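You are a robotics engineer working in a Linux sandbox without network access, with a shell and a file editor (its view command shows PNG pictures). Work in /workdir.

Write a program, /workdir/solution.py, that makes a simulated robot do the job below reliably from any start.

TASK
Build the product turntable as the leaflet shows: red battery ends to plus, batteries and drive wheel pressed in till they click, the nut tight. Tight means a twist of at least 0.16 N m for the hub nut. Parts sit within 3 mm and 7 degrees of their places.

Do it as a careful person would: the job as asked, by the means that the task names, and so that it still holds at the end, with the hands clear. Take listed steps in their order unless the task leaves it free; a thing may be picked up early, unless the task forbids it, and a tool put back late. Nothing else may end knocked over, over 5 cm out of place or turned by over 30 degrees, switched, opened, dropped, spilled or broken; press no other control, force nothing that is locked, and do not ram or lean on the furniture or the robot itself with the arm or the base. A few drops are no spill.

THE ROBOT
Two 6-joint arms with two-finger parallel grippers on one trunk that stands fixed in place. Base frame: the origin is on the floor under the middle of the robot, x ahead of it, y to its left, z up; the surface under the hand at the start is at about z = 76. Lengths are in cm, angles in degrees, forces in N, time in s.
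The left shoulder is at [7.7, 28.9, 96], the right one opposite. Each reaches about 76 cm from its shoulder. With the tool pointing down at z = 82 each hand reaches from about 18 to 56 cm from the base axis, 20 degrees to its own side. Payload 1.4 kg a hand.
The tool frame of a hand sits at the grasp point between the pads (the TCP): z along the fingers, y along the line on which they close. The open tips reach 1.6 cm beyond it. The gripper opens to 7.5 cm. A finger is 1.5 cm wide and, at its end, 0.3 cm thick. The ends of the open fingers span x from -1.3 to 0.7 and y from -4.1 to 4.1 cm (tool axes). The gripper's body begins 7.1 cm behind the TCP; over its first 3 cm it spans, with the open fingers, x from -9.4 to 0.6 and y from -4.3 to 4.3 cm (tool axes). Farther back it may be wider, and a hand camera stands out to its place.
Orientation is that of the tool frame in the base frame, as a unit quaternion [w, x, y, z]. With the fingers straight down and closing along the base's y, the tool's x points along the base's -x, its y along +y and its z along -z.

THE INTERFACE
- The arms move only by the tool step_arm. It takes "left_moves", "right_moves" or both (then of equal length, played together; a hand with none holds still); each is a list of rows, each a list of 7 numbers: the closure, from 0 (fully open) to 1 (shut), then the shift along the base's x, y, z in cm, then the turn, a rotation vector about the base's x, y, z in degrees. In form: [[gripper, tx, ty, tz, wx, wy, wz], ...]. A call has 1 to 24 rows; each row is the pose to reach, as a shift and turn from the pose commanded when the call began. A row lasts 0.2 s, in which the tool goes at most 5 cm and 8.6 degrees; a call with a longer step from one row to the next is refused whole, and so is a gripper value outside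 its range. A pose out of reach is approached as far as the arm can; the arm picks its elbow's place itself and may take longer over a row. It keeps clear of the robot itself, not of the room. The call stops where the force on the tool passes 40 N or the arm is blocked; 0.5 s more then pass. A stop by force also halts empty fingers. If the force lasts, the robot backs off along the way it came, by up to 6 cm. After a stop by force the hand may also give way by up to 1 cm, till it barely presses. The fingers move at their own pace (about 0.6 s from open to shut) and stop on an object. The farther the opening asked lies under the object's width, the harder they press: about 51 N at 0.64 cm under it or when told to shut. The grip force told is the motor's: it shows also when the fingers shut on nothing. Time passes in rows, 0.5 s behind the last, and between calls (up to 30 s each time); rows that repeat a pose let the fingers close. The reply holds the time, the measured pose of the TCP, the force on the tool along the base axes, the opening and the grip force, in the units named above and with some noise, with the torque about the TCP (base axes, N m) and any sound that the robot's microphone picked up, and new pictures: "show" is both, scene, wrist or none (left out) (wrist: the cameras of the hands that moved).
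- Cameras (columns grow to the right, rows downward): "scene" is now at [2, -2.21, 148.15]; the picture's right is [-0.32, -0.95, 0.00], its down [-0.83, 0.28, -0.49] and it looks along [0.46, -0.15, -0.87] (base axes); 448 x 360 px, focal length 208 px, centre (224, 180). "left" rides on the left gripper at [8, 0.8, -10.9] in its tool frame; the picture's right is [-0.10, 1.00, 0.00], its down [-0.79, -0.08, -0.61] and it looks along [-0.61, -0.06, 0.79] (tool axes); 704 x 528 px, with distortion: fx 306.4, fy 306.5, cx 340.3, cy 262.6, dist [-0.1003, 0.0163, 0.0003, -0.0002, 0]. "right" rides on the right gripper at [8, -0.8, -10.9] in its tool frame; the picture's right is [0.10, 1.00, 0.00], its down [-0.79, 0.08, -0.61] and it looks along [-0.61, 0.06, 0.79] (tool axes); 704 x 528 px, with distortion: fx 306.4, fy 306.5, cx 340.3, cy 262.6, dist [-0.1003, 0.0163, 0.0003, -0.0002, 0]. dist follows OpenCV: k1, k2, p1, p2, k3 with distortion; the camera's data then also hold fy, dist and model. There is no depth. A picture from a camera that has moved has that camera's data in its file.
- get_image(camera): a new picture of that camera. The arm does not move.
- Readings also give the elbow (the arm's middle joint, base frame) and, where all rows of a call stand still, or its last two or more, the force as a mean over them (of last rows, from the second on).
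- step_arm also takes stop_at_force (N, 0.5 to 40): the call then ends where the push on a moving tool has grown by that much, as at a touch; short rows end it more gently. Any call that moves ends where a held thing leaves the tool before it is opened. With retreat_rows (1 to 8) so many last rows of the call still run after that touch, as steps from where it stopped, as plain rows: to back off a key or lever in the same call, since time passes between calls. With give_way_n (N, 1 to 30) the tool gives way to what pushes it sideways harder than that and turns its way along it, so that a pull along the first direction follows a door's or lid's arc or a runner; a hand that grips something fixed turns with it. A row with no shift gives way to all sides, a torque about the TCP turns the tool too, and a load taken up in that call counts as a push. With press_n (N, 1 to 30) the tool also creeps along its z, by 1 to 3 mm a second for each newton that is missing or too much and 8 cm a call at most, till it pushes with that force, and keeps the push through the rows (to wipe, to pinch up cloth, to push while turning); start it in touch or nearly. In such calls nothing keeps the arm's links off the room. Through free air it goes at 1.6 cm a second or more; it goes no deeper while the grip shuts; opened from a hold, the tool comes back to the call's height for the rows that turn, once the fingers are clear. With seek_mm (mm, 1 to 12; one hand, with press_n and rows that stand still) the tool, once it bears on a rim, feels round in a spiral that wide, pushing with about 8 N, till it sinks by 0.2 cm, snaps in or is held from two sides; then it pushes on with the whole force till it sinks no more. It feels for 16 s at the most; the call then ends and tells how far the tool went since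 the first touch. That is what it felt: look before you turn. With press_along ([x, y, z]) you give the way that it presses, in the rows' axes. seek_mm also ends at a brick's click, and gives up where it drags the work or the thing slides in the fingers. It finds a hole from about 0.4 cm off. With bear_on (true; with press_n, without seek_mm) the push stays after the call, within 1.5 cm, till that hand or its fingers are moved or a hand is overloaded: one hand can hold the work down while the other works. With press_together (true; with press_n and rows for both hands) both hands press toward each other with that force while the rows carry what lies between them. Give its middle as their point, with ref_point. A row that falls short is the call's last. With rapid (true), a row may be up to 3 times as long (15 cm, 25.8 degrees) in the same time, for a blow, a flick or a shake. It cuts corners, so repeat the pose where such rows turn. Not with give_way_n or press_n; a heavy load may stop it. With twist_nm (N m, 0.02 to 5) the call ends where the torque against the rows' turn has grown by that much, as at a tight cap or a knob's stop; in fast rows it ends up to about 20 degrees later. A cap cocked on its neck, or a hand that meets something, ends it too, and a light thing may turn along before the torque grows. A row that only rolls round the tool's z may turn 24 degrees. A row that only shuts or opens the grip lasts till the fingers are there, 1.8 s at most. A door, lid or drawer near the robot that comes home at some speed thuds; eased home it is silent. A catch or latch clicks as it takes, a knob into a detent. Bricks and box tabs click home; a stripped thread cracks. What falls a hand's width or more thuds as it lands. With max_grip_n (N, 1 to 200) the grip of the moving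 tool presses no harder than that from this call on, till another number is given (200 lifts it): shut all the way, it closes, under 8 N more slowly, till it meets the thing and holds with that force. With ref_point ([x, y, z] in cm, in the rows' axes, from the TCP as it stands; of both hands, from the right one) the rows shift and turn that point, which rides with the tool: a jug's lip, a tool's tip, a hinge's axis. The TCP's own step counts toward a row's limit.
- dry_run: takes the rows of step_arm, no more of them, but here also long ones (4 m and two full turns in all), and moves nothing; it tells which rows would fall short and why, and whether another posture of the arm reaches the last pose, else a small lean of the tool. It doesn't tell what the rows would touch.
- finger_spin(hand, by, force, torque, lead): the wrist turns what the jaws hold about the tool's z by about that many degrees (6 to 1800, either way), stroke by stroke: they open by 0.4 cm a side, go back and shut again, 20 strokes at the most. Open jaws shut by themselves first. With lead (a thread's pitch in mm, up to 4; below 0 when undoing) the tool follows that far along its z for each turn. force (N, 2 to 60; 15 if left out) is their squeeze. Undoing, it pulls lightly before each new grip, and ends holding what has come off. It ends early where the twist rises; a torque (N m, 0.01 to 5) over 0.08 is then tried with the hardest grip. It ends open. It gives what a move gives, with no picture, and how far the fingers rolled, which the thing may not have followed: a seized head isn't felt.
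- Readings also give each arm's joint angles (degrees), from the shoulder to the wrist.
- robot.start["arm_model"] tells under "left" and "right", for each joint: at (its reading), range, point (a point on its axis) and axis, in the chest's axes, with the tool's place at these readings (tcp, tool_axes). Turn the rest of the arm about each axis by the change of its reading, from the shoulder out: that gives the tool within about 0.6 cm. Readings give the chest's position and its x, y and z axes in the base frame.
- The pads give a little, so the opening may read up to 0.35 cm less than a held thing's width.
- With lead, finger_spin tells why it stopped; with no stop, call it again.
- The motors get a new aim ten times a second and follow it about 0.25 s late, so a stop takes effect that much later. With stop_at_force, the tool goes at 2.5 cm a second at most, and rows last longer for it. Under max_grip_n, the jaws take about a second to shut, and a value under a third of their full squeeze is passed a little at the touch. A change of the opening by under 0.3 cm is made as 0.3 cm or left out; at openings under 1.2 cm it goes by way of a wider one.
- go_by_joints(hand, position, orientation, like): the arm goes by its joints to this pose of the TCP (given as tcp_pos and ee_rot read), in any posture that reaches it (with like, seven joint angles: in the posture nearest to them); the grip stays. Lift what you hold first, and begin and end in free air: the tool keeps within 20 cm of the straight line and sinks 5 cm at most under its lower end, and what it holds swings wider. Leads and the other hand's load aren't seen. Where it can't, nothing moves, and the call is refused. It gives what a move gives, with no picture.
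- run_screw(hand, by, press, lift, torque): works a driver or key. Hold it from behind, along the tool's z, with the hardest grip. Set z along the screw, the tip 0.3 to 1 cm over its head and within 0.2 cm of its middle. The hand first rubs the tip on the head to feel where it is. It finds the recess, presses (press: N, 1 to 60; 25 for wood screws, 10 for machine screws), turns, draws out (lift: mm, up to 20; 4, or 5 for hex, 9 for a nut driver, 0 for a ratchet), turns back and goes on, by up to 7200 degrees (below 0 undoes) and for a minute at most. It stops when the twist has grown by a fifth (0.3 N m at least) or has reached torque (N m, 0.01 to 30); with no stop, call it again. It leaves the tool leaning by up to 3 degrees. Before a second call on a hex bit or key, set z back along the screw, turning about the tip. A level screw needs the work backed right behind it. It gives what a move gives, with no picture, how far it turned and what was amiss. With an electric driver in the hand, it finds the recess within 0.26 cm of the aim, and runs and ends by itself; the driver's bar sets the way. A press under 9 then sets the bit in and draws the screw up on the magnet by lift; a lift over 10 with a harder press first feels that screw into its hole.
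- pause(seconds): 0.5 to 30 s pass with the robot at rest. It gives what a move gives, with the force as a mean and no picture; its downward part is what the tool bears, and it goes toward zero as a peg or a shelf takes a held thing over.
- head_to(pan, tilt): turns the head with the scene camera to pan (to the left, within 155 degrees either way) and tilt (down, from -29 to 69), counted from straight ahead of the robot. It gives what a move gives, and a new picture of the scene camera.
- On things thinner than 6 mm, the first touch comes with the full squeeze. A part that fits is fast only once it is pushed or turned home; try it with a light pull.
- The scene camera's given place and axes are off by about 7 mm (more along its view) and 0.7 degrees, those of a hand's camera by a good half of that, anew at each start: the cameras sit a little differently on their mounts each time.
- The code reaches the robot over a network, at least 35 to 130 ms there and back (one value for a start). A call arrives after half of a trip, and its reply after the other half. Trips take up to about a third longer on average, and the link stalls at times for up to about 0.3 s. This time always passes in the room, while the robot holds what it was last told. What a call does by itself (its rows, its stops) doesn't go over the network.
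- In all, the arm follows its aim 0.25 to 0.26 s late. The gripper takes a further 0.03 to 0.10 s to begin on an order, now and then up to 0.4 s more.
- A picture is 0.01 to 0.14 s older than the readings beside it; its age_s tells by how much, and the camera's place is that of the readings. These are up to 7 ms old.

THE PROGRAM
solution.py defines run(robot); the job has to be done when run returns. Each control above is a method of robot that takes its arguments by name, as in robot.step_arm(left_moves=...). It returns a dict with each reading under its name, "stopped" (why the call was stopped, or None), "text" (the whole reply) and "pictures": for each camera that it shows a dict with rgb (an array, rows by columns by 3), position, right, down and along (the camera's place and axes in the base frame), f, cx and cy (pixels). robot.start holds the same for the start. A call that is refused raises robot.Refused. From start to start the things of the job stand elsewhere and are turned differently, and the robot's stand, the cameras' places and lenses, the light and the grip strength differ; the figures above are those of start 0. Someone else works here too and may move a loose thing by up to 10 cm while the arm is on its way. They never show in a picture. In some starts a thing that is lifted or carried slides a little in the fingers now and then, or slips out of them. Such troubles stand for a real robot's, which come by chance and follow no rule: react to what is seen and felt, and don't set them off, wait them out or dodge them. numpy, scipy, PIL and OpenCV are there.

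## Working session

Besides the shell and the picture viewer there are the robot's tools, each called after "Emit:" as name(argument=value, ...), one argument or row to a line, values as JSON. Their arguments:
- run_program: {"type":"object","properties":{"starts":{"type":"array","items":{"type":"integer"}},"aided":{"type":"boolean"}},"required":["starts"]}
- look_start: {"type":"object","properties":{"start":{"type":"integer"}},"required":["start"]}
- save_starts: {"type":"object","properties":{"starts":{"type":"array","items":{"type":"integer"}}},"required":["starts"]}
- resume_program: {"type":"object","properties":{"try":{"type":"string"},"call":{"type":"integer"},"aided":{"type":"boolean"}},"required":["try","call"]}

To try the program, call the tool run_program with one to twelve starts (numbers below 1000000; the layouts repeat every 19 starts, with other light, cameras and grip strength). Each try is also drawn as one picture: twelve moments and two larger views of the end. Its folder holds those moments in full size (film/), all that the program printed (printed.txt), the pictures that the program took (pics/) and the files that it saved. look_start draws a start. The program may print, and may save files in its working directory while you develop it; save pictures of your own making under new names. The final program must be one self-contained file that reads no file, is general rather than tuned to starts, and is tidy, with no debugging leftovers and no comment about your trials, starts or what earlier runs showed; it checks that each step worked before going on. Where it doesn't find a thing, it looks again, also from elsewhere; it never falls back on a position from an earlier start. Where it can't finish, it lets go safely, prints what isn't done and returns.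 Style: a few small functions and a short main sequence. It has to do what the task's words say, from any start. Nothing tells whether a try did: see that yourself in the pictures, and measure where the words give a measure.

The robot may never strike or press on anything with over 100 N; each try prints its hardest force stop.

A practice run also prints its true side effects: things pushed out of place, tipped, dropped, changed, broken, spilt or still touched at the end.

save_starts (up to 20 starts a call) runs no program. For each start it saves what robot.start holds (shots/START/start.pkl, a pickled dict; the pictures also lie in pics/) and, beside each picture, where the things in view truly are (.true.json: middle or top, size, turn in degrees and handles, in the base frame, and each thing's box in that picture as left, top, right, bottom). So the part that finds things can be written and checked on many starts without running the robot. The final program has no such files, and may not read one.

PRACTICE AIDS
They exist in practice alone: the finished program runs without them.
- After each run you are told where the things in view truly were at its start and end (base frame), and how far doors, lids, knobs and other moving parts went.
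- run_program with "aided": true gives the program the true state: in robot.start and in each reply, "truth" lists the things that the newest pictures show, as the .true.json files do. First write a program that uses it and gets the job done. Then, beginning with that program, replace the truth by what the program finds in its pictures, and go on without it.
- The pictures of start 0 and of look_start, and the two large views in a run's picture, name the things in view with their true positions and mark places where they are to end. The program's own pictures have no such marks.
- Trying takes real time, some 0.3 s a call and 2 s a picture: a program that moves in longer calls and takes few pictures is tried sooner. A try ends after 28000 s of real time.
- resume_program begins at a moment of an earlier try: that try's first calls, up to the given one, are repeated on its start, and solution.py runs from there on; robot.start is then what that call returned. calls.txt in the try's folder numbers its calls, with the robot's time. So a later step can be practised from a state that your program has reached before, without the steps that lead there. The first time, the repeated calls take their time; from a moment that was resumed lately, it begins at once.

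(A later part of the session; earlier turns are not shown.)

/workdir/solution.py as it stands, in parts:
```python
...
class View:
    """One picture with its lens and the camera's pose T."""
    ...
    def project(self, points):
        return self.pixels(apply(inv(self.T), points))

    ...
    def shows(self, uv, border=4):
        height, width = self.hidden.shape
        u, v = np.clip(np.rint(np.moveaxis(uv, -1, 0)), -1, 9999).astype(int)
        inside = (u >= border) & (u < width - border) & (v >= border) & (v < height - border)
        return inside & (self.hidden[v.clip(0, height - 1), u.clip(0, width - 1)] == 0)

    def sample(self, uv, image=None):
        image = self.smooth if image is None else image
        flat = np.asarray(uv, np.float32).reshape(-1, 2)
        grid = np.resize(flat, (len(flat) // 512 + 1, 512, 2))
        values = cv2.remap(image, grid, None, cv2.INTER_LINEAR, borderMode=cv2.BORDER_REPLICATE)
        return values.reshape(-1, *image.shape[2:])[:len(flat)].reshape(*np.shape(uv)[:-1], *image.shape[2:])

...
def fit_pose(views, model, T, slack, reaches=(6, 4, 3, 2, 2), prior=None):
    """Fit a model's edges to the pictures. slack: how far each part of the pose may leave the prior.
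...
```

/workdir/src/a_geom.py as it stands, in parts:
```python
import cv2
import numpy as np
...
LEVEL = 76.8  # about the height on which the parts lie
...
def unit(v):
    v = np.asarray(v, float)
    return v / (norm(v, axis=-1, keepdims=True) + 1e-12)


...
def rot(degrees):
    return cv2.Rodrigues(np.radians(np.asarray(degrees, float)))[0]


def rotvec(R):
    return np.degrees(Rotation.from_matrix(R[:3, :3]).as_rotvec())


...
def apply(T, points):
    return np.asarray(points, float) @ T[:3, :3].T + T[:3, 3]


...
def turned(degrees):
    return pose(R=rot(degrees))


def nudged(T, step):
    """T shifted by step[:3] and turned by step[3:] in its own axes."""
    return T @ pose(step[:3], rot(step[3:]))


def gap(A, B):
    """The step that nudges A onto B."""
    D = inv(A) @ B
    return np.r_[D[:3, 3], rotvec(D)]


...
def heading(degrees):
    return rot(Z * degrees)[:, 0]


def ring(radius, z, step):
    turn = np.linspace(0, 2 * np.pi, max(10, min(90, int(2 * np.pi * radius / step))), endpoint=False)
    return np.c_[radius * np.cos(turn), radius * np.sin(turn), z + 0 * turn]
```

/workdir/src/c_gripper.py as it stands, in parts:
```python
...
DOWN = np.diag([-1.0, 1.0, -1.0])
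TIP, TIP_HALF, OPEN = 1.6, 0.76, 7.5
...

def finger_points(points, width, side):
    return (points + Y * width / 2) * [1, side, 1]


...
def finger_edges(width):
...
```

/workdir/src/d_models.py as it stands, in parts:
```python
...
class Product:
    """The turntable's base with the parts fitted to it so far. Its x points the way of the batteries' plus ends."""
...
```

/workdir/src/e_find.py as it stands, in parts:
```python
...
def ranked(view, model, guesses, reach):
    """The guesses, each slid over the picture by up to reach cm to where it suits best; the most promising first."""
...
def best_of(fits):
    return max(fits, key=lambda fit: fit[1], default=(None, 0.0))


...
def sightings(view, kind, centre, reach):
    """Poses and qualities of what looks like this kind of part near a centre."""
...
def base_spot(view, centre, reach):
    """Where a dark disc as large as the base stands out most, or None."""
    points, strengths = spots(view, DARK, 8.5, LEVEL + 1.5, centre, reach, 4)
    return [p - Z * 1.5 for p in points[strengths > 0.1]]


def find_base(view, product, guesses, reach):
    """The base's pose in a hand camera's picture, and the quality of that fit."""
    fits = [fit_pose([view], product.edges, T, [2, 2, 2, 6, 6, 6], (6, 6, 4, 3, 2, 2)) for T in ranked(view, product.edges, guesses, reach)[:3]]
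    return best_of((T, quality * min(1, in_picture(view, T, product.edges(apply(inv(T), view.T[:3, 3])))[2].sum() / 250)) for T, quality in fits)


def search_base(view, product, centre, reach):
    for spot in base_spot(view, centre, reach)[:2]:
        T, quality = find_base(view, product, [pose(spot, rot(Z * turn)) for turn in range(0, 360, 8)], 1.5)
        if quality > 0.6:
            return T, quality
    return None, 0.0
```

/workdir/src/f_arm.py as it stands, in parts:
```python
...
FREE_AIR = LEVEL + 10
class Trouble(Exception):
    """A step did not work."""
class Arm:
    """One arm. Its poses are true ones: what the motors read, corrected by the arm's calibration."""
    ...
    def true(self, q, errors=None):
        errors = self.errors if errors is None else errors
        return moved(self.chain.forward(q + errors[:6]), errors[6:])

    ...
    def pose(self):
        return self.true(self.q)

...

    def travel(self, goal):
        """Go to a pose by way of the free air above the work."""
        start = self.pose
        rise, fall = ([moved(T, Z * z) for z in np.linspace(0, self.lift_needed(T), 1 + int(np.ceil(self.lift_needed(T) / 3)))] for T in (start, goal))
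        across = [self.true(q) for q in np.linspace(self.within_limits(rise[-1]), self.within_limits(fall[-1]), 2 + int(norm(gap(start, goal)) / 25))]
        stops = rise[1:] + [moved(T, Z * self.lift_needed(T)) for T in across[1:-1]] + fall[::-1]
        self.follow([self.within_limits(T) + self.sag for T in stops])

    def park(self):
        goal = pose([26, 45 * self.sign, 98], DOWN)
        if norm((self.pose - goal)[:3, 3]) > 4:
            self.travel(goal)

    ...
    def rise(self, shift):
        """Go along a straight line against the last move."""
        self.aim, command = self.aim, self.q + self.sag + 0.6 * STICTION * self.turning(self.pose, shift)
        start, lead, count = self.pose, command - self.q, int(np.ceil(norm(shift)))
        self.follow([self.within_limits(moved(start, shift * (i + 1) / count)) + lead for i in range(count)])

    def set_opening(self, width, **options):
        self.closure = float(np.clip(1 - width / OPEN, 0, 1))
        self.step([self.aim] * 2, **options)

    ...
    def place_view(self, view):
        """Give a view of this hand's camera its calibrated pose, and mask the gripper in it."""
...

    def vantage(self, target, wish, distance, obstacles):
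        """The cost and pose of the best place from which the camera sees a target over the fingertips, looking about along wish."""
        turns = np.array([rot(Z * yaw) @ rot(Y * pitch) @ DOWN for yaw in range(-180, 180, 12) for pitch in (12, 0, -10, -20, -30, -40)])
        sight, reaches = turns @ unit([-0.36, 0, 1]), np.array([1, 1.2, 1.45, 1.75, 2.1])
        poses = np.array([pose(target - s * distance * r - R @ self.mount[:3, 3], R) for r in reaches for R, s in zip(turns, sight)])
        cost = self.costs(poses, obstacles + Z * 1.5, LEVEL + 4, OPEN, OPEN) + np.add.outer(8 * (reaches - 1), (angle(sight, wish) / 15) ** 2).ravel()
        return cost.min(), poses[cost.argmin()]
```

```bash
cd /workdir && sed -i 's/^import cv2$/from collections import namedtuple\n\nimport cv2/' src/a_geom.py && cat > src/d_sorts.py <<'EOF'


# ---------------------------------------------------------------- how each kind of part is found, held and fitted

# The patch of colour by which a part is first noticed: where it lies along the part's axis and over the table, and how far off it may lead.
Mark = namedtuple("Mark", "colour radius offset height slide least candidates")
Grip = namedtuple("Grip", "T width side cost")
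Kind = namedtuple("Kind", "name shape mark postures grips rests reversible")
UPRIGHT, HEAD_FIRST, FOOT_FIRST, BY_ENDS = np.eye(4), turned(Y * 90), turned(Y * -90), turned(X * 90)


def grips(side, width, depth, leans, shifts=(0,), cost=0):
    """Tool poses in a part's axes that come from one side, with the fingertips' lowest corner depth beyond the part's middle."""
    found = []
    for lean in sorted({sign * lean for lean in leans for sign in (1, -1)}):
        R, sign = rot(Y * lean) @ DOWN, -1 if lean > 0 else 1
        corner = X * sign * -max(0.3, TIP_HALF - abs(lean) / 60) - Z * depth
        for shift in shifts:
            found.append(Grip(side @ pose(corner + X * shift - R @ [sign * TIP_HALF, 0, TIP], R), width, side, cost + abs(shift)))
    return found


def flat(step, circle=360):
    return [heading(turn) for turn in range(0, circle, step)]


BATTERIES = Kind("battery", BATTERY, Mark(RED, 0.7, 1.7, 0.7, 0.5, 0.08, 6), flat(15),
                 [g for side in (HEAD_FIRST, FOOT_FIRST) for g in grips(side, 1.4, 0.42, (0, 10, 20, 30), (0, 0.4, -0.4))]
                 + grips(BY_ENDS, 5.0, 0.45, (0,), cost=2), flat(30), False)
MOTORS = Kind("motor", MOTOR, Mark(GOLD, 0.6, 0.55, 1.2, 1.4, 0.08, 8), [Z] + flat(24),
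              grips(UPRIGHT, 2.5, -0.15, (0, 12, 24, 35)) + grips(UPRIGHT, 2.5, 0.4, (0, 12, 24, 35))
              + [g for side in (HEAD_FIRST, FOOT_FIRST) for g in grips(side, 2.5, 0.6, (0, 12, 24, 35))], [Z] + flat(45), False)
WHEELS = Kind("drive wheel", WHEEL, Mark(RED, 1.4, 0, 0.55, 0.8, 0.06, 5), [Z], grips(UPRIGHT, 2.7, 0.3, (0, 8, 16, 24, 32)), [Z], True)
ROLLERS = Kind("roller", ROLLER, Mark(YELLOW, 1.0, 0, 1.0, 0.5, 0.08, 7), [Z] + flat(20, 180),
               grips(BY_ENDS, 1.8, 0.35, (0,)) + grips(UPRIGHT, 2.0, 0.45, (0, 12, 24, 35), cost=1)
               + grips(HEAD_FIRST, 2.0, 0.55, (0, 12, 24, 35), cost=1), flat(30, 180), True)
PLATTERS = Kind("platter", PLATTER, Mark(WHITE, 8.5, 0, 1.45, 4, 0.08, 2), [Z], grips(UPRIGHT, 4.2, -0.1, (0, 8, 16, 24, 32)), [Z], False)
NUTS = Kind("hub nut", NUT, Mark(DARK, 0.42, 0.75, 1.4, 0.8, 0.14, 14), [Z] + [unit(Z + 0.55 * way) for way in flat(60)],
            grips(UPRIGHT, 2.95, 0.4, (0, 8, 16, 24, 32)), [Z], True)
PLINTHS = Kind("plinth", PLINTH, Mark(TEAL, 2.7, 0, 2.15, 2.5, 0.08, 3), [Z], grips(UPRIGHT, 5.4, 0, (0, 10, 20, 30, 40)), [Z], False)
# The parts in the order in which they are told apart: the plainest to see first.
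PARTS = [PLATTERS, PLINTHS, WHEELS, BATTERIES, BATTERIES, ROLLERS, ROLLERS, ROLLERS, MOTORS, NUTS]


class Part:
    def __init__(self, kind):
        self.kind, self.shape, self.pose = kind, kind.shape, None

    def points(self):
        return apply(self.pose, self.shape.points)
EOF
cat > src/g_calibrate.py <<'EOF'


# ---------------------------------------------------------------- calibration

ERROR_SPREAD = np.array([1, 1, 1, 3, 1.5, 3, 0.15, 0.15, 0.15])
SIGHTING_SPREAD = np.array([0.08, 0.08, 0.08, 0.25, 0.25, 0.25])


def calibrate_camera(arm, views):
    """Find where the camera truly sits from the open fingers in its pictures."""
    outline = finger_edges(OPEN)
    for view in views:
        view.T, view.hidden[:] = arm.mount, 0
    guesses = [pose(T[:3, 3]) for view in views[:3] for T in ranked(view, lambda eye: outline, [np.eye(4)], 1.3)]
    T, quality = best_of(fit_pose(views, lambda eye: outline, T, [0.5] * 3 + [0.02] * 3, (8, 6, 4, 3, 2)) for T in guesses)
    if quality < 0.4:
        raise Trouble(f"the {arm.side} camera doesn't make out its fingers")
    arm.mount = inv(T) @ arm.mount


def calibrate_joints(arm, seen, known):
    """Find the joints' offsets with which all sightings (joint angles, the base in tool axes) show one level base.
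    known is that base's pose as the other arm has it, or None. Returns the base's pose and the sightings that agree."""
    first = arm.true(seen[0][0]) @ seen[0][1]
    first = pose([*first[:2, 3], LEVEL], rot(Z * np.degrees(np.arctan2(first[1, 0], first[0, 0]))))

    def base(x):
        return nudged(first, [*x[9:12], 0, 0, x[12]])

    def misses(x):
        return np.array([gap(base(x), arm.true(q, x[:9]) @ T) for q, T in seen])

    def misfit(x):
        shared = np.tanh(gap(base(x), known) / SIGHTING_SPREAD / 20) * 10 if known is not None else []
        return np.r_[(misses(x) / SIGHTING_SPREAD).ravel(), x[:9] / ERROR_SPREAD, x[11] / 0.15, shared]

    x = least_squares(misfit, np.r_[arm.errors, np.zeros(4)], loss="soft_l1", f_scale=2, diff_step=None, max_nfev=25).x
    arm.errors = x[:9]
    return base(x), [sighting for sighting, miss in zip(seen, misses(x)) if norm(miss[:3]) < 0.6]


def calibrate(arm, views, product, centre):
    """Calibrate an arm, its camera's place and its colours from views of the base. Returns the base's pose."""
    calibrate_camera(arm, views)
    seen, colours, base, agreeing = [], [], product.pose, []
    for view in views:
        T, quality = find_base(arm.place_view(view), product, [base], 4) if base is not None else (None, 0)
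        if quality < 0.6:
            T, quality = search_base(view, product, centre, 18)
        if quality > 0.6:
            seen.append((view.q, inv(arm.true(view.q)) @ T))
            uv = view.project(apply(T, np.vstack([ring(r, 1.5, 0.3) for r in np.arange(1, 7.6, 0.5)])))
            colours.append(view.sample(uv[view.shows(uv)]).mean(0))
            base, agreeing = calibrate_joints(arm, seen, product.pose)
    if len(agreeing) < max(2, 0.7 * len(seen)):
        raise Trouble(f"the {arm.side} camera doesn't see the base well enough")
    gains = 60 / np.median(colours, axis=0)
    arm.gains = arm.gains * gains
    for view in views:
        arm.place_view(view).smooth *= gains.astype(np.float32)
    return base
EOF
cat > src/h_bench.py <<'EOF'


# ---------------------------------------------------------------- knowing where things are

# What each camera looks at in a survey, as an offset from the base (mirrored for the right arm), and by how much it turns for it.
SURVEY = [((0, 0), 0), ((-2, 2), 55), ((-2, 2), -55), ((-9, 16), 0), ((5, 20), 0), ((15, 6), 0)]


class Bench:
    """The arms, the product, and the parts that still lie about."""

    def __init__(self, robot):
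        self.robot, self.product = robot, Product()
        self.arms = left, right = Arm(robot, "left"), Arm(robot, "right")
        left.other, right.other = right, left
        self.loose, self.views, self.failures = [Part(kind) for kind in PARTS], [], []

    def obstacles(self, but=None):
        return np.vstack([self.product.points()] + [part.points() for part in self.loose if part is not but and part.pose is not None])

    def spot_base(self):
        """Places where the head's camera sees something like the base."""
        for arm in self.arms:
            arm.park()
        view = View(self.robot.head_to(pan=0, tilt=55)["pictures"]["scene"])
        return base_spot(view, [44, 0], 32)

    def look_around(self, arm, centre, plan):
        arm.other.park()
        views = []
        for (x, y), turn in plan:
            target = centre + [x, y * arm.sign, 1]
            wish = rot(Z * turn) @ unit((target - arm.chain.foot) * [1, 1, 0]) * 0.5 - Z
            cost, T = arm.vantage(target, wish, 27, np.zeros((0, 3)), FREE_AIR + 1)
            if np.isfinite(cost):
                arm.travel(T, OPEN)
                views.append(arm.look())
        return views

    def set_up(self):
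        """Find the base, calibrate both arms on it and find the parts."""
        centre = self.spot_base()[0]
        for arm in sorted(self.arms, key=lambda arm: norm(arm.chain.foot - centre)):
            views = self.look_around(arm, centre, SURVEY)
            self.product.pose = calibrate(arm, views, self.product, centre)
            self.views += views
        self.find_parts(self.views, self.loose)

    def find_parts(self, views, parts):
        """Give each of these parts the free place at which the views agree best that one of its kind lies."""
        centre, seen = self.product.pose[:3, 3], {}
        for part in parts:
            part.pose = None
        for part in parts:
            kind = part.kind
            if kind.name not in seen:
                seen[kind.name] = [fit for view in views for fit in sightings(view, kind, centre, 42)]
            taken = [(other.pose, other.shape) for other in self.loose if other.pose is not None] + [(self.product.pose, PLATTER)]
            free = [(T, quality) for T, quality in seen[kind.name] if all(norm((T - P)[:2, 3]) > max(1.5, shape.radius - 1) for P, shape in taken)]
            support = [sum(sorted(q for S, q in free if norm((S - T)[:2, 3]) < 1.2 + kind.shape.radius / 3)[-3:]) + quality for T, quality in free]
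            if free and max(support) > 0.9:
                part.pose = free[np.argmax(support)][0]
EOF
python - <<'EOF'
s=open('/workdir/src/f_arm.py').read()
s=s.replace("def vantage(self, target, wish, distance, obstacles):","def vantage(self, target, wish, distance, obstacles, floor):").replace("obstacles + Z * 1.5, LEVEL + 4, OPEN","obstacles + Z * 1.5, floor, OPEN")
s=s.replace('''    def travel(self, goal):
        """Go to a pose by way of the free air above the work."""
        start = self.pose
''','''    def travel(self, goal, opening=None):
        """Go to a pose by way of the free air above the work."""
        start = self.pose
        self.closure = self.closure if opening is None else closure_for(opening)
''').replace("self.closure = float(np.clip(1 - width / OPEN, 0, 1))","self.closure = closure_for(width)").replace("        self.aim, command = self.aim, self.q","        command = self.q")
open('/workdir/src/f_arm.py','w').write(s)
s=open('/workdir/src/c_gripper.py').read()
s=s.replace("def finger_points","def closure_for(width):\n    return float(np.clip(1 - width / OPEN, 0, 1))\n\n\ndef finger_points")
open('/workdir/src/c_gripper.py','w').write(s)
EOF
cat > dev.py <<'EOF'


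# ================================================================ development only
import pickle, time, builtins
np.set_printoptions(suppress=True,precision=2,linewidth=200)
LOG=open('log.txt','w')
def log(*a): builtins.print(*a,file=LOG,flush=True)
TRUTH={}
class Spy:
    def __init__(s,r): s.r=r; s.n=0; s.start=r.start; s.Refused=r.Refused; s.take(r.start)
    def take(s,o):
        if o.get('truth'):
            for n in {t['name'] for t in o['truth']}: TRUTH[n]=[t for t in o['truth'] if t['name']==n]
    def __getattr__(s,k):
        def f(**a):
            o=getattr(s.r,k)(**a); s.n+=1; s.take(o); return o
        return f
_look=Arm.look
def look(self):
    v=_look(self); v.n=self.robot.n; v.side=self.side; v.gains=self.gains; VIEWS.append(v); return v
Arm.look=look
VIEWS=[]
def dump_views():
    pickle.dump([dict(n=v.n,side=v.side,T=v.T,q=v.q,width=v.width,gains=v.gains) for v in VIEWS],open('views.pkl','wb'))
EOF
cat > ex.py <<'EOF'
def run(robot):
    t0=time.process_time()
    b=Bench(Spy(robot)); b.set_up()
    log('cpu',time.process_time()-t0,'calls',b.robot.n)
    for a in b.arms: log(a.side,a.errors,a.mount[:3,3],a.gains)
    B=b.product.pose; log('base',B[:3,3],rotvec(B))
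    for p in b.loose: log(p.kind.name,None if p.pose is None else (p.pose[:3,3],p.pose[:3,2]))
    for v in b.views: v.gains=[a for a in b.arms if a.side==v.side][0].gains
    dump_views(); pickle.dump((B,[(p.kind.name,p.pose) for p in b.loose]),open('found.pkl','wb'))
EOF
cat > mk.sh <<'EOF'
#!/bin/sh
cat src/*.py dev.py ${1:-ex.py} > solution.py && python -c "import ast;ast.parse(open('solution.py').read())"
EOF
chmod +x mk.sh; ls src; ./mk.sh && python -c "exec(open('solution.py').read())"; rm -f log.txt
```

```text
a_geom.py
b_view.py
c_chain.py
c_gripper.py
d_models.py
d_sorts.py
e_find.py
f_arm.py
g_calibrate.py
h_bench.py
```

```bash
cd /workdir && ls -la . src && cat mk.sh && cat src/a_geom.py src/b_view.py
```

```text
.:
total 172
drwxr-xr-x  8 agent agent  4096 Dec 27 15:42 .
drwxr-xr-x 22 root  root   4096 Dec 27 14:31 ..
-rw-r--r--  1 agent agent   451 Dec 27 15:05 an1.py
-rw-r--r--  1 agent agent   715 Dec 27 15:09 an2.py
-rw-r--r--  1 agent agent  2078 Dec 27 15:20 an3.py
-rw-r--r--  1 agent agent  1389 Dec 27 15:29 an4.py
-rw-r--r--  1 agent agent  2265 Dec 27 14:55 ba0.py
-rw-r--r--  1 agent agent   933 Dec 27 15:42 dev.py
-rw-r--r--  1 agent agent  1558 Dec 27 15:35 ds.py
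-rw-r--r--  1 agent agent   521 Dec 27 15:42 ex.py
-rw-r--r--  1 agent agent  5578 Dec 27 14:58 fitbase.py
-rw-r--r--  1 agent agent  2528 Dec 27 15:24 fitfinger.py
-rw-r--r--  1 agent agent  3538 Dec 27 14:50 lib0.py
-rw-r--r--  1 agent agent  2318 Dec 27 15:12 lib1.py
-rwxr-xr-x  1 agent agent   120 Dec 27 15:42 mk.sh
-rw-r--r--  1 agent agent   651 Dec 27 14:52 mont.py
drwxr-xr-x  2 agent agent  4096 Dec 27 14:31 pics
-rw-r--r--  1 agent agent  1295 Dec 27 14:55 rect.py
drwxr-xr-x 14 agent agent  4096 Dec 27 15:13 runs
drwxr-xr-x 21 agent agent  4096 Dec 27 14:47 shots
-rw-r--r--  1 agent agent 47979 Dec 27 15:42 solution.py
drwxr-xr-x  2 agent agent  4096 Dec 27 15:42 src
drwxr-xr-x  3 agent agent  4096 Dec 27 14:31 start0
-rw-r--r--  1 agent agent   473 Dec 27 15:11 t1.py
-rw-r--r--  1 agent agent  1062 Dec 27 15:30 t2.py
-rw-r--r--  1 agent agent   318 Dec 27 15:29 t3.py
-rw-r--r--  1 agent agent  2486 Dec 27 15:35 t4.py
-rw-r--r--  1 agent agent   371 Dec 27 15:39 t5.py
-rw-r--r--  1 agent agent   865 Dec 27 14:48 truth.py
drwxr-xr-x  2 agent agent  4096 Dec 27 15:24 v

src:
total 68
drwxr-xr-x 2 agent agent 4096 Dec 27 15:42 .
drwxr-xr-x 8 agent agent 4096 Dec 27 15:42 ..
-rw-r--r-- 1 agent agent 1973 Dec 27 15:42 a_geom.py
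-rw-r--r-- 1 agent agent 9502 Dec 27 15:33 b_view.py
-rw-r--r-- 1 agent agent 3163 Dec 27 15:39 c_chain.py
-rw-r--r-- 1 agent agent 2401 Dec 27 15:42 c_gripper.py
-rw-r--r-- 1 agent agent 7699 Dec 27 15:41 d_models.py
-rw-r--r-- 1 agent agent 3120 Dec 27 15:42 d_sorts.py
-rw-r--r-- 1 agent agent 4021 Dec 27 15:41 e_find.py
-rw-r--r-- 1 agent agent 8619 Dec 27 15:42 f_arm.py
-rw-r--r-- 1 agent agent 2983 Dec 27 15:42 g_calibrate.py
-rw-r--r-- 1 agent agent 3044 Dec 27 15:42 h_bench.py
#!/bin/sh
cat src/*.py dev.py ${1:-ex.py} > solution.py && python -c "import ast;ast.parse(open('solution.py').read())"
from collections import namedtuple

import cv2
import numpy as np
from numpy.linalg import inv, norm
from scipy.optimize import least_squares
from scipy.spatial.transform import Rotation

X, Y, Z = np.eye(3)
TABLE = 76.0  # the height of the table
LEVEL = 76.8  # about the height on which the parts lie


# ---------------------------------------------------------------- geometry

def unit(v):
    v = np.asarray(v, float)
    return v / (norm(v, axis=-1, keepdims=True) + 1e-12)


def dot(a, b):
    return (a * b).sum(-1)


def rot(degrees):
    return cv2.Rodrigues(np.radians(np.asarray(degrees, float)))[0]


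def rotvec(R):
    return np.degrees(Rotation.from_matrix(R[:3, :3]).as_rotvec())


def pose(p=(0, 0, 0), R=np.eye(3)):
    T = np.eye(4)
    T[:3, :3], T[:3, 3] = R, p
    return T


def apply(T, points):
    return np.asarray(points, float) @ T[:3, :3].T + T[:3, 3]


def moved(T, shift):
    T = T.copy()
    T[..., :3, 3] += shift
    return T


def turned(degrees):
    return pose(R=rot(degrees))


def nudged(T, step):
    """T shifted by step[:3] and turned by step[3:] in its own axes."""
    return T @ pose(step[:3], rot(step[3:]))


def gap(A, B):
    """The step that nudges A onto B."""
    D = inv(A) @ B
    return np.r_[D[:3, 3], rotvec(D)]


def angle(a, b):
    return np.degrees(np.arccos(np.clip(dot(unit(a), unit(b)), -1, 1)))


def swing(a, b):
    """The smallest rotation that takes direction a to direction b."""
    axis = np.cross(a, b)
    if norm(axis) < 1e-9:
        axis = np.cross(a, [0.6, 0.64, 0.48])
    return rot(unit(axis) * angle(a, b))


def along(p, axis):
    """A pose at p whose z is the given axis."""
    return pose(p, swing(Z, unit(axis)))


def heading(degrees):
    return rot(Z * degrees)[:, 0]


def ring(radius, z, step):
    turn = np.linspace(0, 2 * np.pi, max(10, min(90, int(2 * np.pi * radius / step))), endpoint=False)
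    return np.c_[radius * np.cos(turn), radius * np.sin(turn), z + 0 * turn]


# ---------------------------------------------------------------- pictures and edge fitting

# A colour is the RGB direction in which a face stands out from what lies around it.
LIGHT, DARK, ANY = np.full(3, 0.33), np.full(3, -0.33), np.zeros(3)
WHITE, RED, YELLOW, GOLD, TEAL = np.array([[-0.1, 0.3, 0.6], [0.7, -0.6, -0.1], [0.3, 0.4, -0.7], [0.5, 0.15, -0.7], [-0.7, 0.2, 0.5]])
REDDER = RED


class View:
    """One picture with its lens and the camera's pose T."""

    def __init__(self, picture, gains=1.0):
        self.rgb = picture["rgb"]
        self.smooth = cv2.GaussianBlur((self.rgb * gains).astype(np.float32), (0, 0), 0.6)
        axes = np.array([picture["right"], picture["down"], picture["along"]]).T
        self.T = pose(picture["position"], Rotation.from_matrix(axes).as_matrix())
        self.f = np.array([picture["f"], picture.get("fy", picture["f"])])
        self.centre = np.array([picture["cx"], picture["cy"]])
        self.k = picture.get("dist", (0.0, 0.0))
        self.hidden = np.zeros(self.rgb.shape[:2], np.uint8)

    def _bulge(self, xy):
        r2 = np.minimum((xy ** 2).sum(-1, keepdims=True), 4.0)
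        return 1 + self.k[0] * r2 + self.k[1] * r2 ** 2

    def pixels(self, in_camera):
        xy = in_camera[..., :2] / np.maximum(in_camera[..., 2:], 0.2)
        return xy * self._bulge(xy) * self.f + self.centre

    def project(self, points):
        return self.pixels(apply(inv(self.T), points))

    def rays(self, uv):
        xy = bent = (np.asarray(uv, float) - self.centre) / self.f
        for _ in range(8):
            xy = bent / self._bulge(xy)
        return unit(np.concatenate([xy, np.ones_like(xy[..., :1])], -1)) @ self.T[:3, :3].T

    def at_height(self, uv, z):
        ray, eye = self.rays(uv), self.T[:3, 3]
        return eye + ray * (z - eye[2]) / np.minimum(ray[..., 2:], -1e-3)

    def shows(self, uv, border=4):
        height, width = self.hidden.shape
        u, v = np.clip(np.rint(np.moveaxis(uv, -1, 0)), -1, 9999).astype(int)
        inside = (u >= border) & (u < width - border) & (v >= border) & (v < height - border)
        return inside & (self.hidden[v.clip(0, height - 1), u.clip(0, width - 1)] == 0)

    def sample(self, uv, image=None):
        image = self.smooth if image is None else image
        flat = np.asarray(uv, np.float32).reshape(-1, 2)
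        grid = np.resize(flat, (len(flat) // 512 + 1, 512, 2))
        values = cv2.remap(image, grid, None, cv2.INTER_LINEAR, borderMode=cv2.BORDER_REPLICATE)
        return values.reshape(-1, *image.shape[2:])[:len(flat)].reshape(*np.shape(uv)[:-1], *image.shape[2:])

    def hide(self, points, margin=3):
        hull = cv2.convexHull(np.rint(self.project(points).clip(-3000, 3000)).astype(np.int32))
        cv2.fillConvexPoly(self.hidden, hull, 1)
        cv2.polylines(self.hidden, [hull], True, 1, 2 * margin + 1)


def edge(points, tangent, inward, contrast):
    """Edge samples as rows of: point, tangent, way into the face, the face's colour against its outside."""
    return np.hstack(np.broadcast_arrays(np.atleast_2d(points), tangent, inward, contrast)).astype(float)


def line_edge(a, b, inward, contrast, step=0.2):
    a, b = np.asarray(a, float), np.asarray(b, float)
    count = max(1, round(norm(b - a) / step) - 1)
    return edge(np.linspace(a, b, count + 2)[1:-1], unit(b - a), inward, contrast)


def circle_edge(centre, radius, contrast, step=0.25):
    turn = np.linspace(0, 2 * np.pi, max(12, int(2 * np.pi * radius / step)), endpoint=False)
    out = np.c_[np.cos(turn), np.sin(turn), 0 * turn]
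    return edge(centre + radius * out, np.cross(Z, out), -out, contrast)


def rectangle_edge(x0, x1, y0, y1, z, contrast):
    return np.vstack([line_edge([x0, y0, z], [x1, y0, z], Y, contrast), line_edge([x0, y1, z], [x1, y1, z], -Y, contrast),
                      line_edge([x0, y0, z], [x0, y1, z], X, contrast), line_edge([x1, y0, z], [x1, y1, z], -X, contrast)])


def placed(T, edges):
    R = T[:3, :3].T
    return np.hstack([apply(T, edges[:, :3]), edges[:, 3:6] @ R, edges[:, 6:9] @ R, edges[:, 9:]])


def box(x0, x1, y0, y1, z0, z1, T=np.eye(4)):
    """A solid as (pose of its middle, half sizes, whether it is round about its z)."""
    low, high = np.array([x0, y0, z0]), np.array([x1, y1, z1])
    return T @ pose((low + high) / 2), abs(high - low) / 2, False


def drum(radius, z0, z1, T=np.eye(4)):
    return T @ pose(Z * (z0 + z1) / 2), np.array([radius, radius, (z1 - z0) / 2]), True


def solids_at(T, solids):
    return [(T @ S, half, is_round) for S, half, is_round in solids]


def occluded(points, eye, solids):
    """Which points the solids hide from the eye."""
    result = np.zeros(len(points), bool)
    for T, half, is_round in solids:
        start = (points - T[:3, 3]) @ T[:3, :3]
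        way = unit((eye - points) @ T[:3, :3]) + 1e-9
        ends = np.sort([(-half - start) / way, (half - start) / way], axis=0)
        near, far = ends[0].max(1), ends[1].min(1)
        if is_round:
            a, b = (way[:, :2] ** 2).sum(1), (way * start)[:, :2].sum(1)
            root = np.sqrt(np.maximum(b * b - a * ((start[:, :2] ** 2).sum(1) - half[0] ** 2), 0))
            near, far = np.maximum(near, (-b - root) / a), np.minimum(far, (-b + root) / a)
        result |= far > np.maximum(near, 0) + 0.1
    return result


def in_picture(view, T, edges):
    """Pixels of the edge samples, their inward normals, and which of them can be seen."""
    edges = placed(inv(view.T) @ T, edges)
    uv = view.pixels(edges[:, :3])
    tangent = unit(view.pixels(edges[:, :3] + 0.01 * edges[:, 3:6]) - uv)
    normal = tangent[:, ::-1] * [1, -1]
    normal *= np.sign(((view.pixels(edges[:, :3] + 0.01 * edges[:, 6:9]) - uv) * normal).sum(1))[:, None]
    return uv, normal, view.shows(uv) & (edges[:, 2] > 2)


def edge_response(view, uv, normal, contrast, offsets):
    """How strongly each sample's edge shows at each offset along its normal."""
    spots = uv[:, None] + np.r_[offsets[0] - 1, offsets[0] - 0.5, offsets, offsets[-1] + 0.5, offsets[-1] + 1][:, None] * normal[:, None]
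    side = (normal[:, ::-1] * [1, -1])[:, None]
    profile = sum(view.sample(spots + k * side) for k in (-1.2, 0, 1.2)) / 3
    rise = profile[:, 4:] - profile[:, :-4]
    return np.where(contrast.any(1)[:, None], (rise * contrast[:, None]).sum(2), norm(rise, axis=2) / 1.73)


def match_edges(view, T, edges, reach):
    """For the samples that show: their points, the pixels found, the normals and a weight."""
    uv, normal, seen = in_picture(view, T, edges)
    uv, normal, edges = uv[seen], normal[seen], edges[seen]
    offsets = np.arange(-reach, reach + 0.25, 0.5)
    response = edge_response(view, uv, normal, edges[:, 9:], offsets)
    before, here, after = response[:, :-2], response[:, 1:-1], response[:, 2:]
    peaks = np.where((here >= before) & (here > after) & (here > 3), here, 0)
    pick = np.arange(len(uv)), (np.sqrt(peaks) * np.exp(-0.5 * (offsets[1:-1] / reach) ** 2)).argmax(1)
    curve = np.minimum(before[pick] - 2 * here[pick] + after[pick], -1e-6)
    shift = offsets[1:-1][pick[1]] + np.clip(0.25 * (before[pick] - after[pick]) / curve, -0.5, 0.5)
    return edges[:, :3], uv + shift[:, None] * normal, normal, peaks[pick] / (peaks[pick] + 10)


def fit_pose(views, model, T, slack, reaches=(6, 4, 3, 2, 2), prior=None):
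    """Fit a model's edges to the pictures. slack: how far each part of the pose may leave the prior.
    Returns the pose and the share of the visible edge samples that lie on a clear edge of the picture."""
    prior, slack = T if prior is None else prior, np.asarray(slack, float)
    for reach in reaches:
        found = [(v, *match_edges(v, T, model(apply(inv(T), v.T[:3, 3])), reach)) for v in views]
        weight = np.concatenate([f[4] for f in found])
        if len(weight) < 8:
            return T, 0.0

        def misfit(T):
            return np.concatenate([((v.project(apply(T, p)) - uv) * n).sum(1) for v, p, uv, n, _ in found])

        for _ in range(3):
            error = misfit(T)
            J = np.array([misfit(nudged(T, s)) - error for s in np.eye(6) * 0.01]).T / 0.01
            w = weight / (1 + (error / (0.25 * reach)) ** 2)
            step = np.linalg.solve(J.T * w @ J + np.diag(slack ** -2), gap(T, prior) / slack ** 2 - J.T @ (w * error))
            T = nudged(T, step)
    return T, float(np.mean(np.exp(-(misfit(T) / 1.1) ** 4) * np.minimum(weight / 0.55, 1) ** 2))


def best_shift(view, T, edges, reach):
    """The shift of the whole outline in the picture that lays it best on the picture's edges, and its score."""
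    uv, normal, seen = in_picture(view, T, edges)
    keep = np.flatnonzero(seen)[::max(1, seen.sum() // 250)]
    if len(keep) < 8:
        return np.zeros(2), 0.0
    steps = np.arange(-reach, reach + 1, 2.0)
    shifts = np.stack(np.meshgrid(steps, steps), -1).reshape(-1, 1, 2)
    rise = view.sample(uv[keep] + shifts + 1.5 * normal[keep]) - view.sample(uv[keep] + shifts - 1.5 * normal[keep])
    contrast = edges[keep, 9:]
    response = np.where(contrast.any(1), (rise * contrast).sum(2), norm(rise, axis=2) / 1.73)
    score = (np.tanh(response / 25) * view.shows(uv[keep] + shifts)).mean(1)
    return shifts[score.argmax(), 0], score.max()


def slid(view, T, shift):
    """T turned about the camera so that it appears shifted by so many pixels."""
    eye, uv = view.T[:3, 3], view.project(T[:3, 3])
    return pose(eye, swing(view.rays(uv), view.rays(uv + shift))) @ pose(-eye) @ T
```

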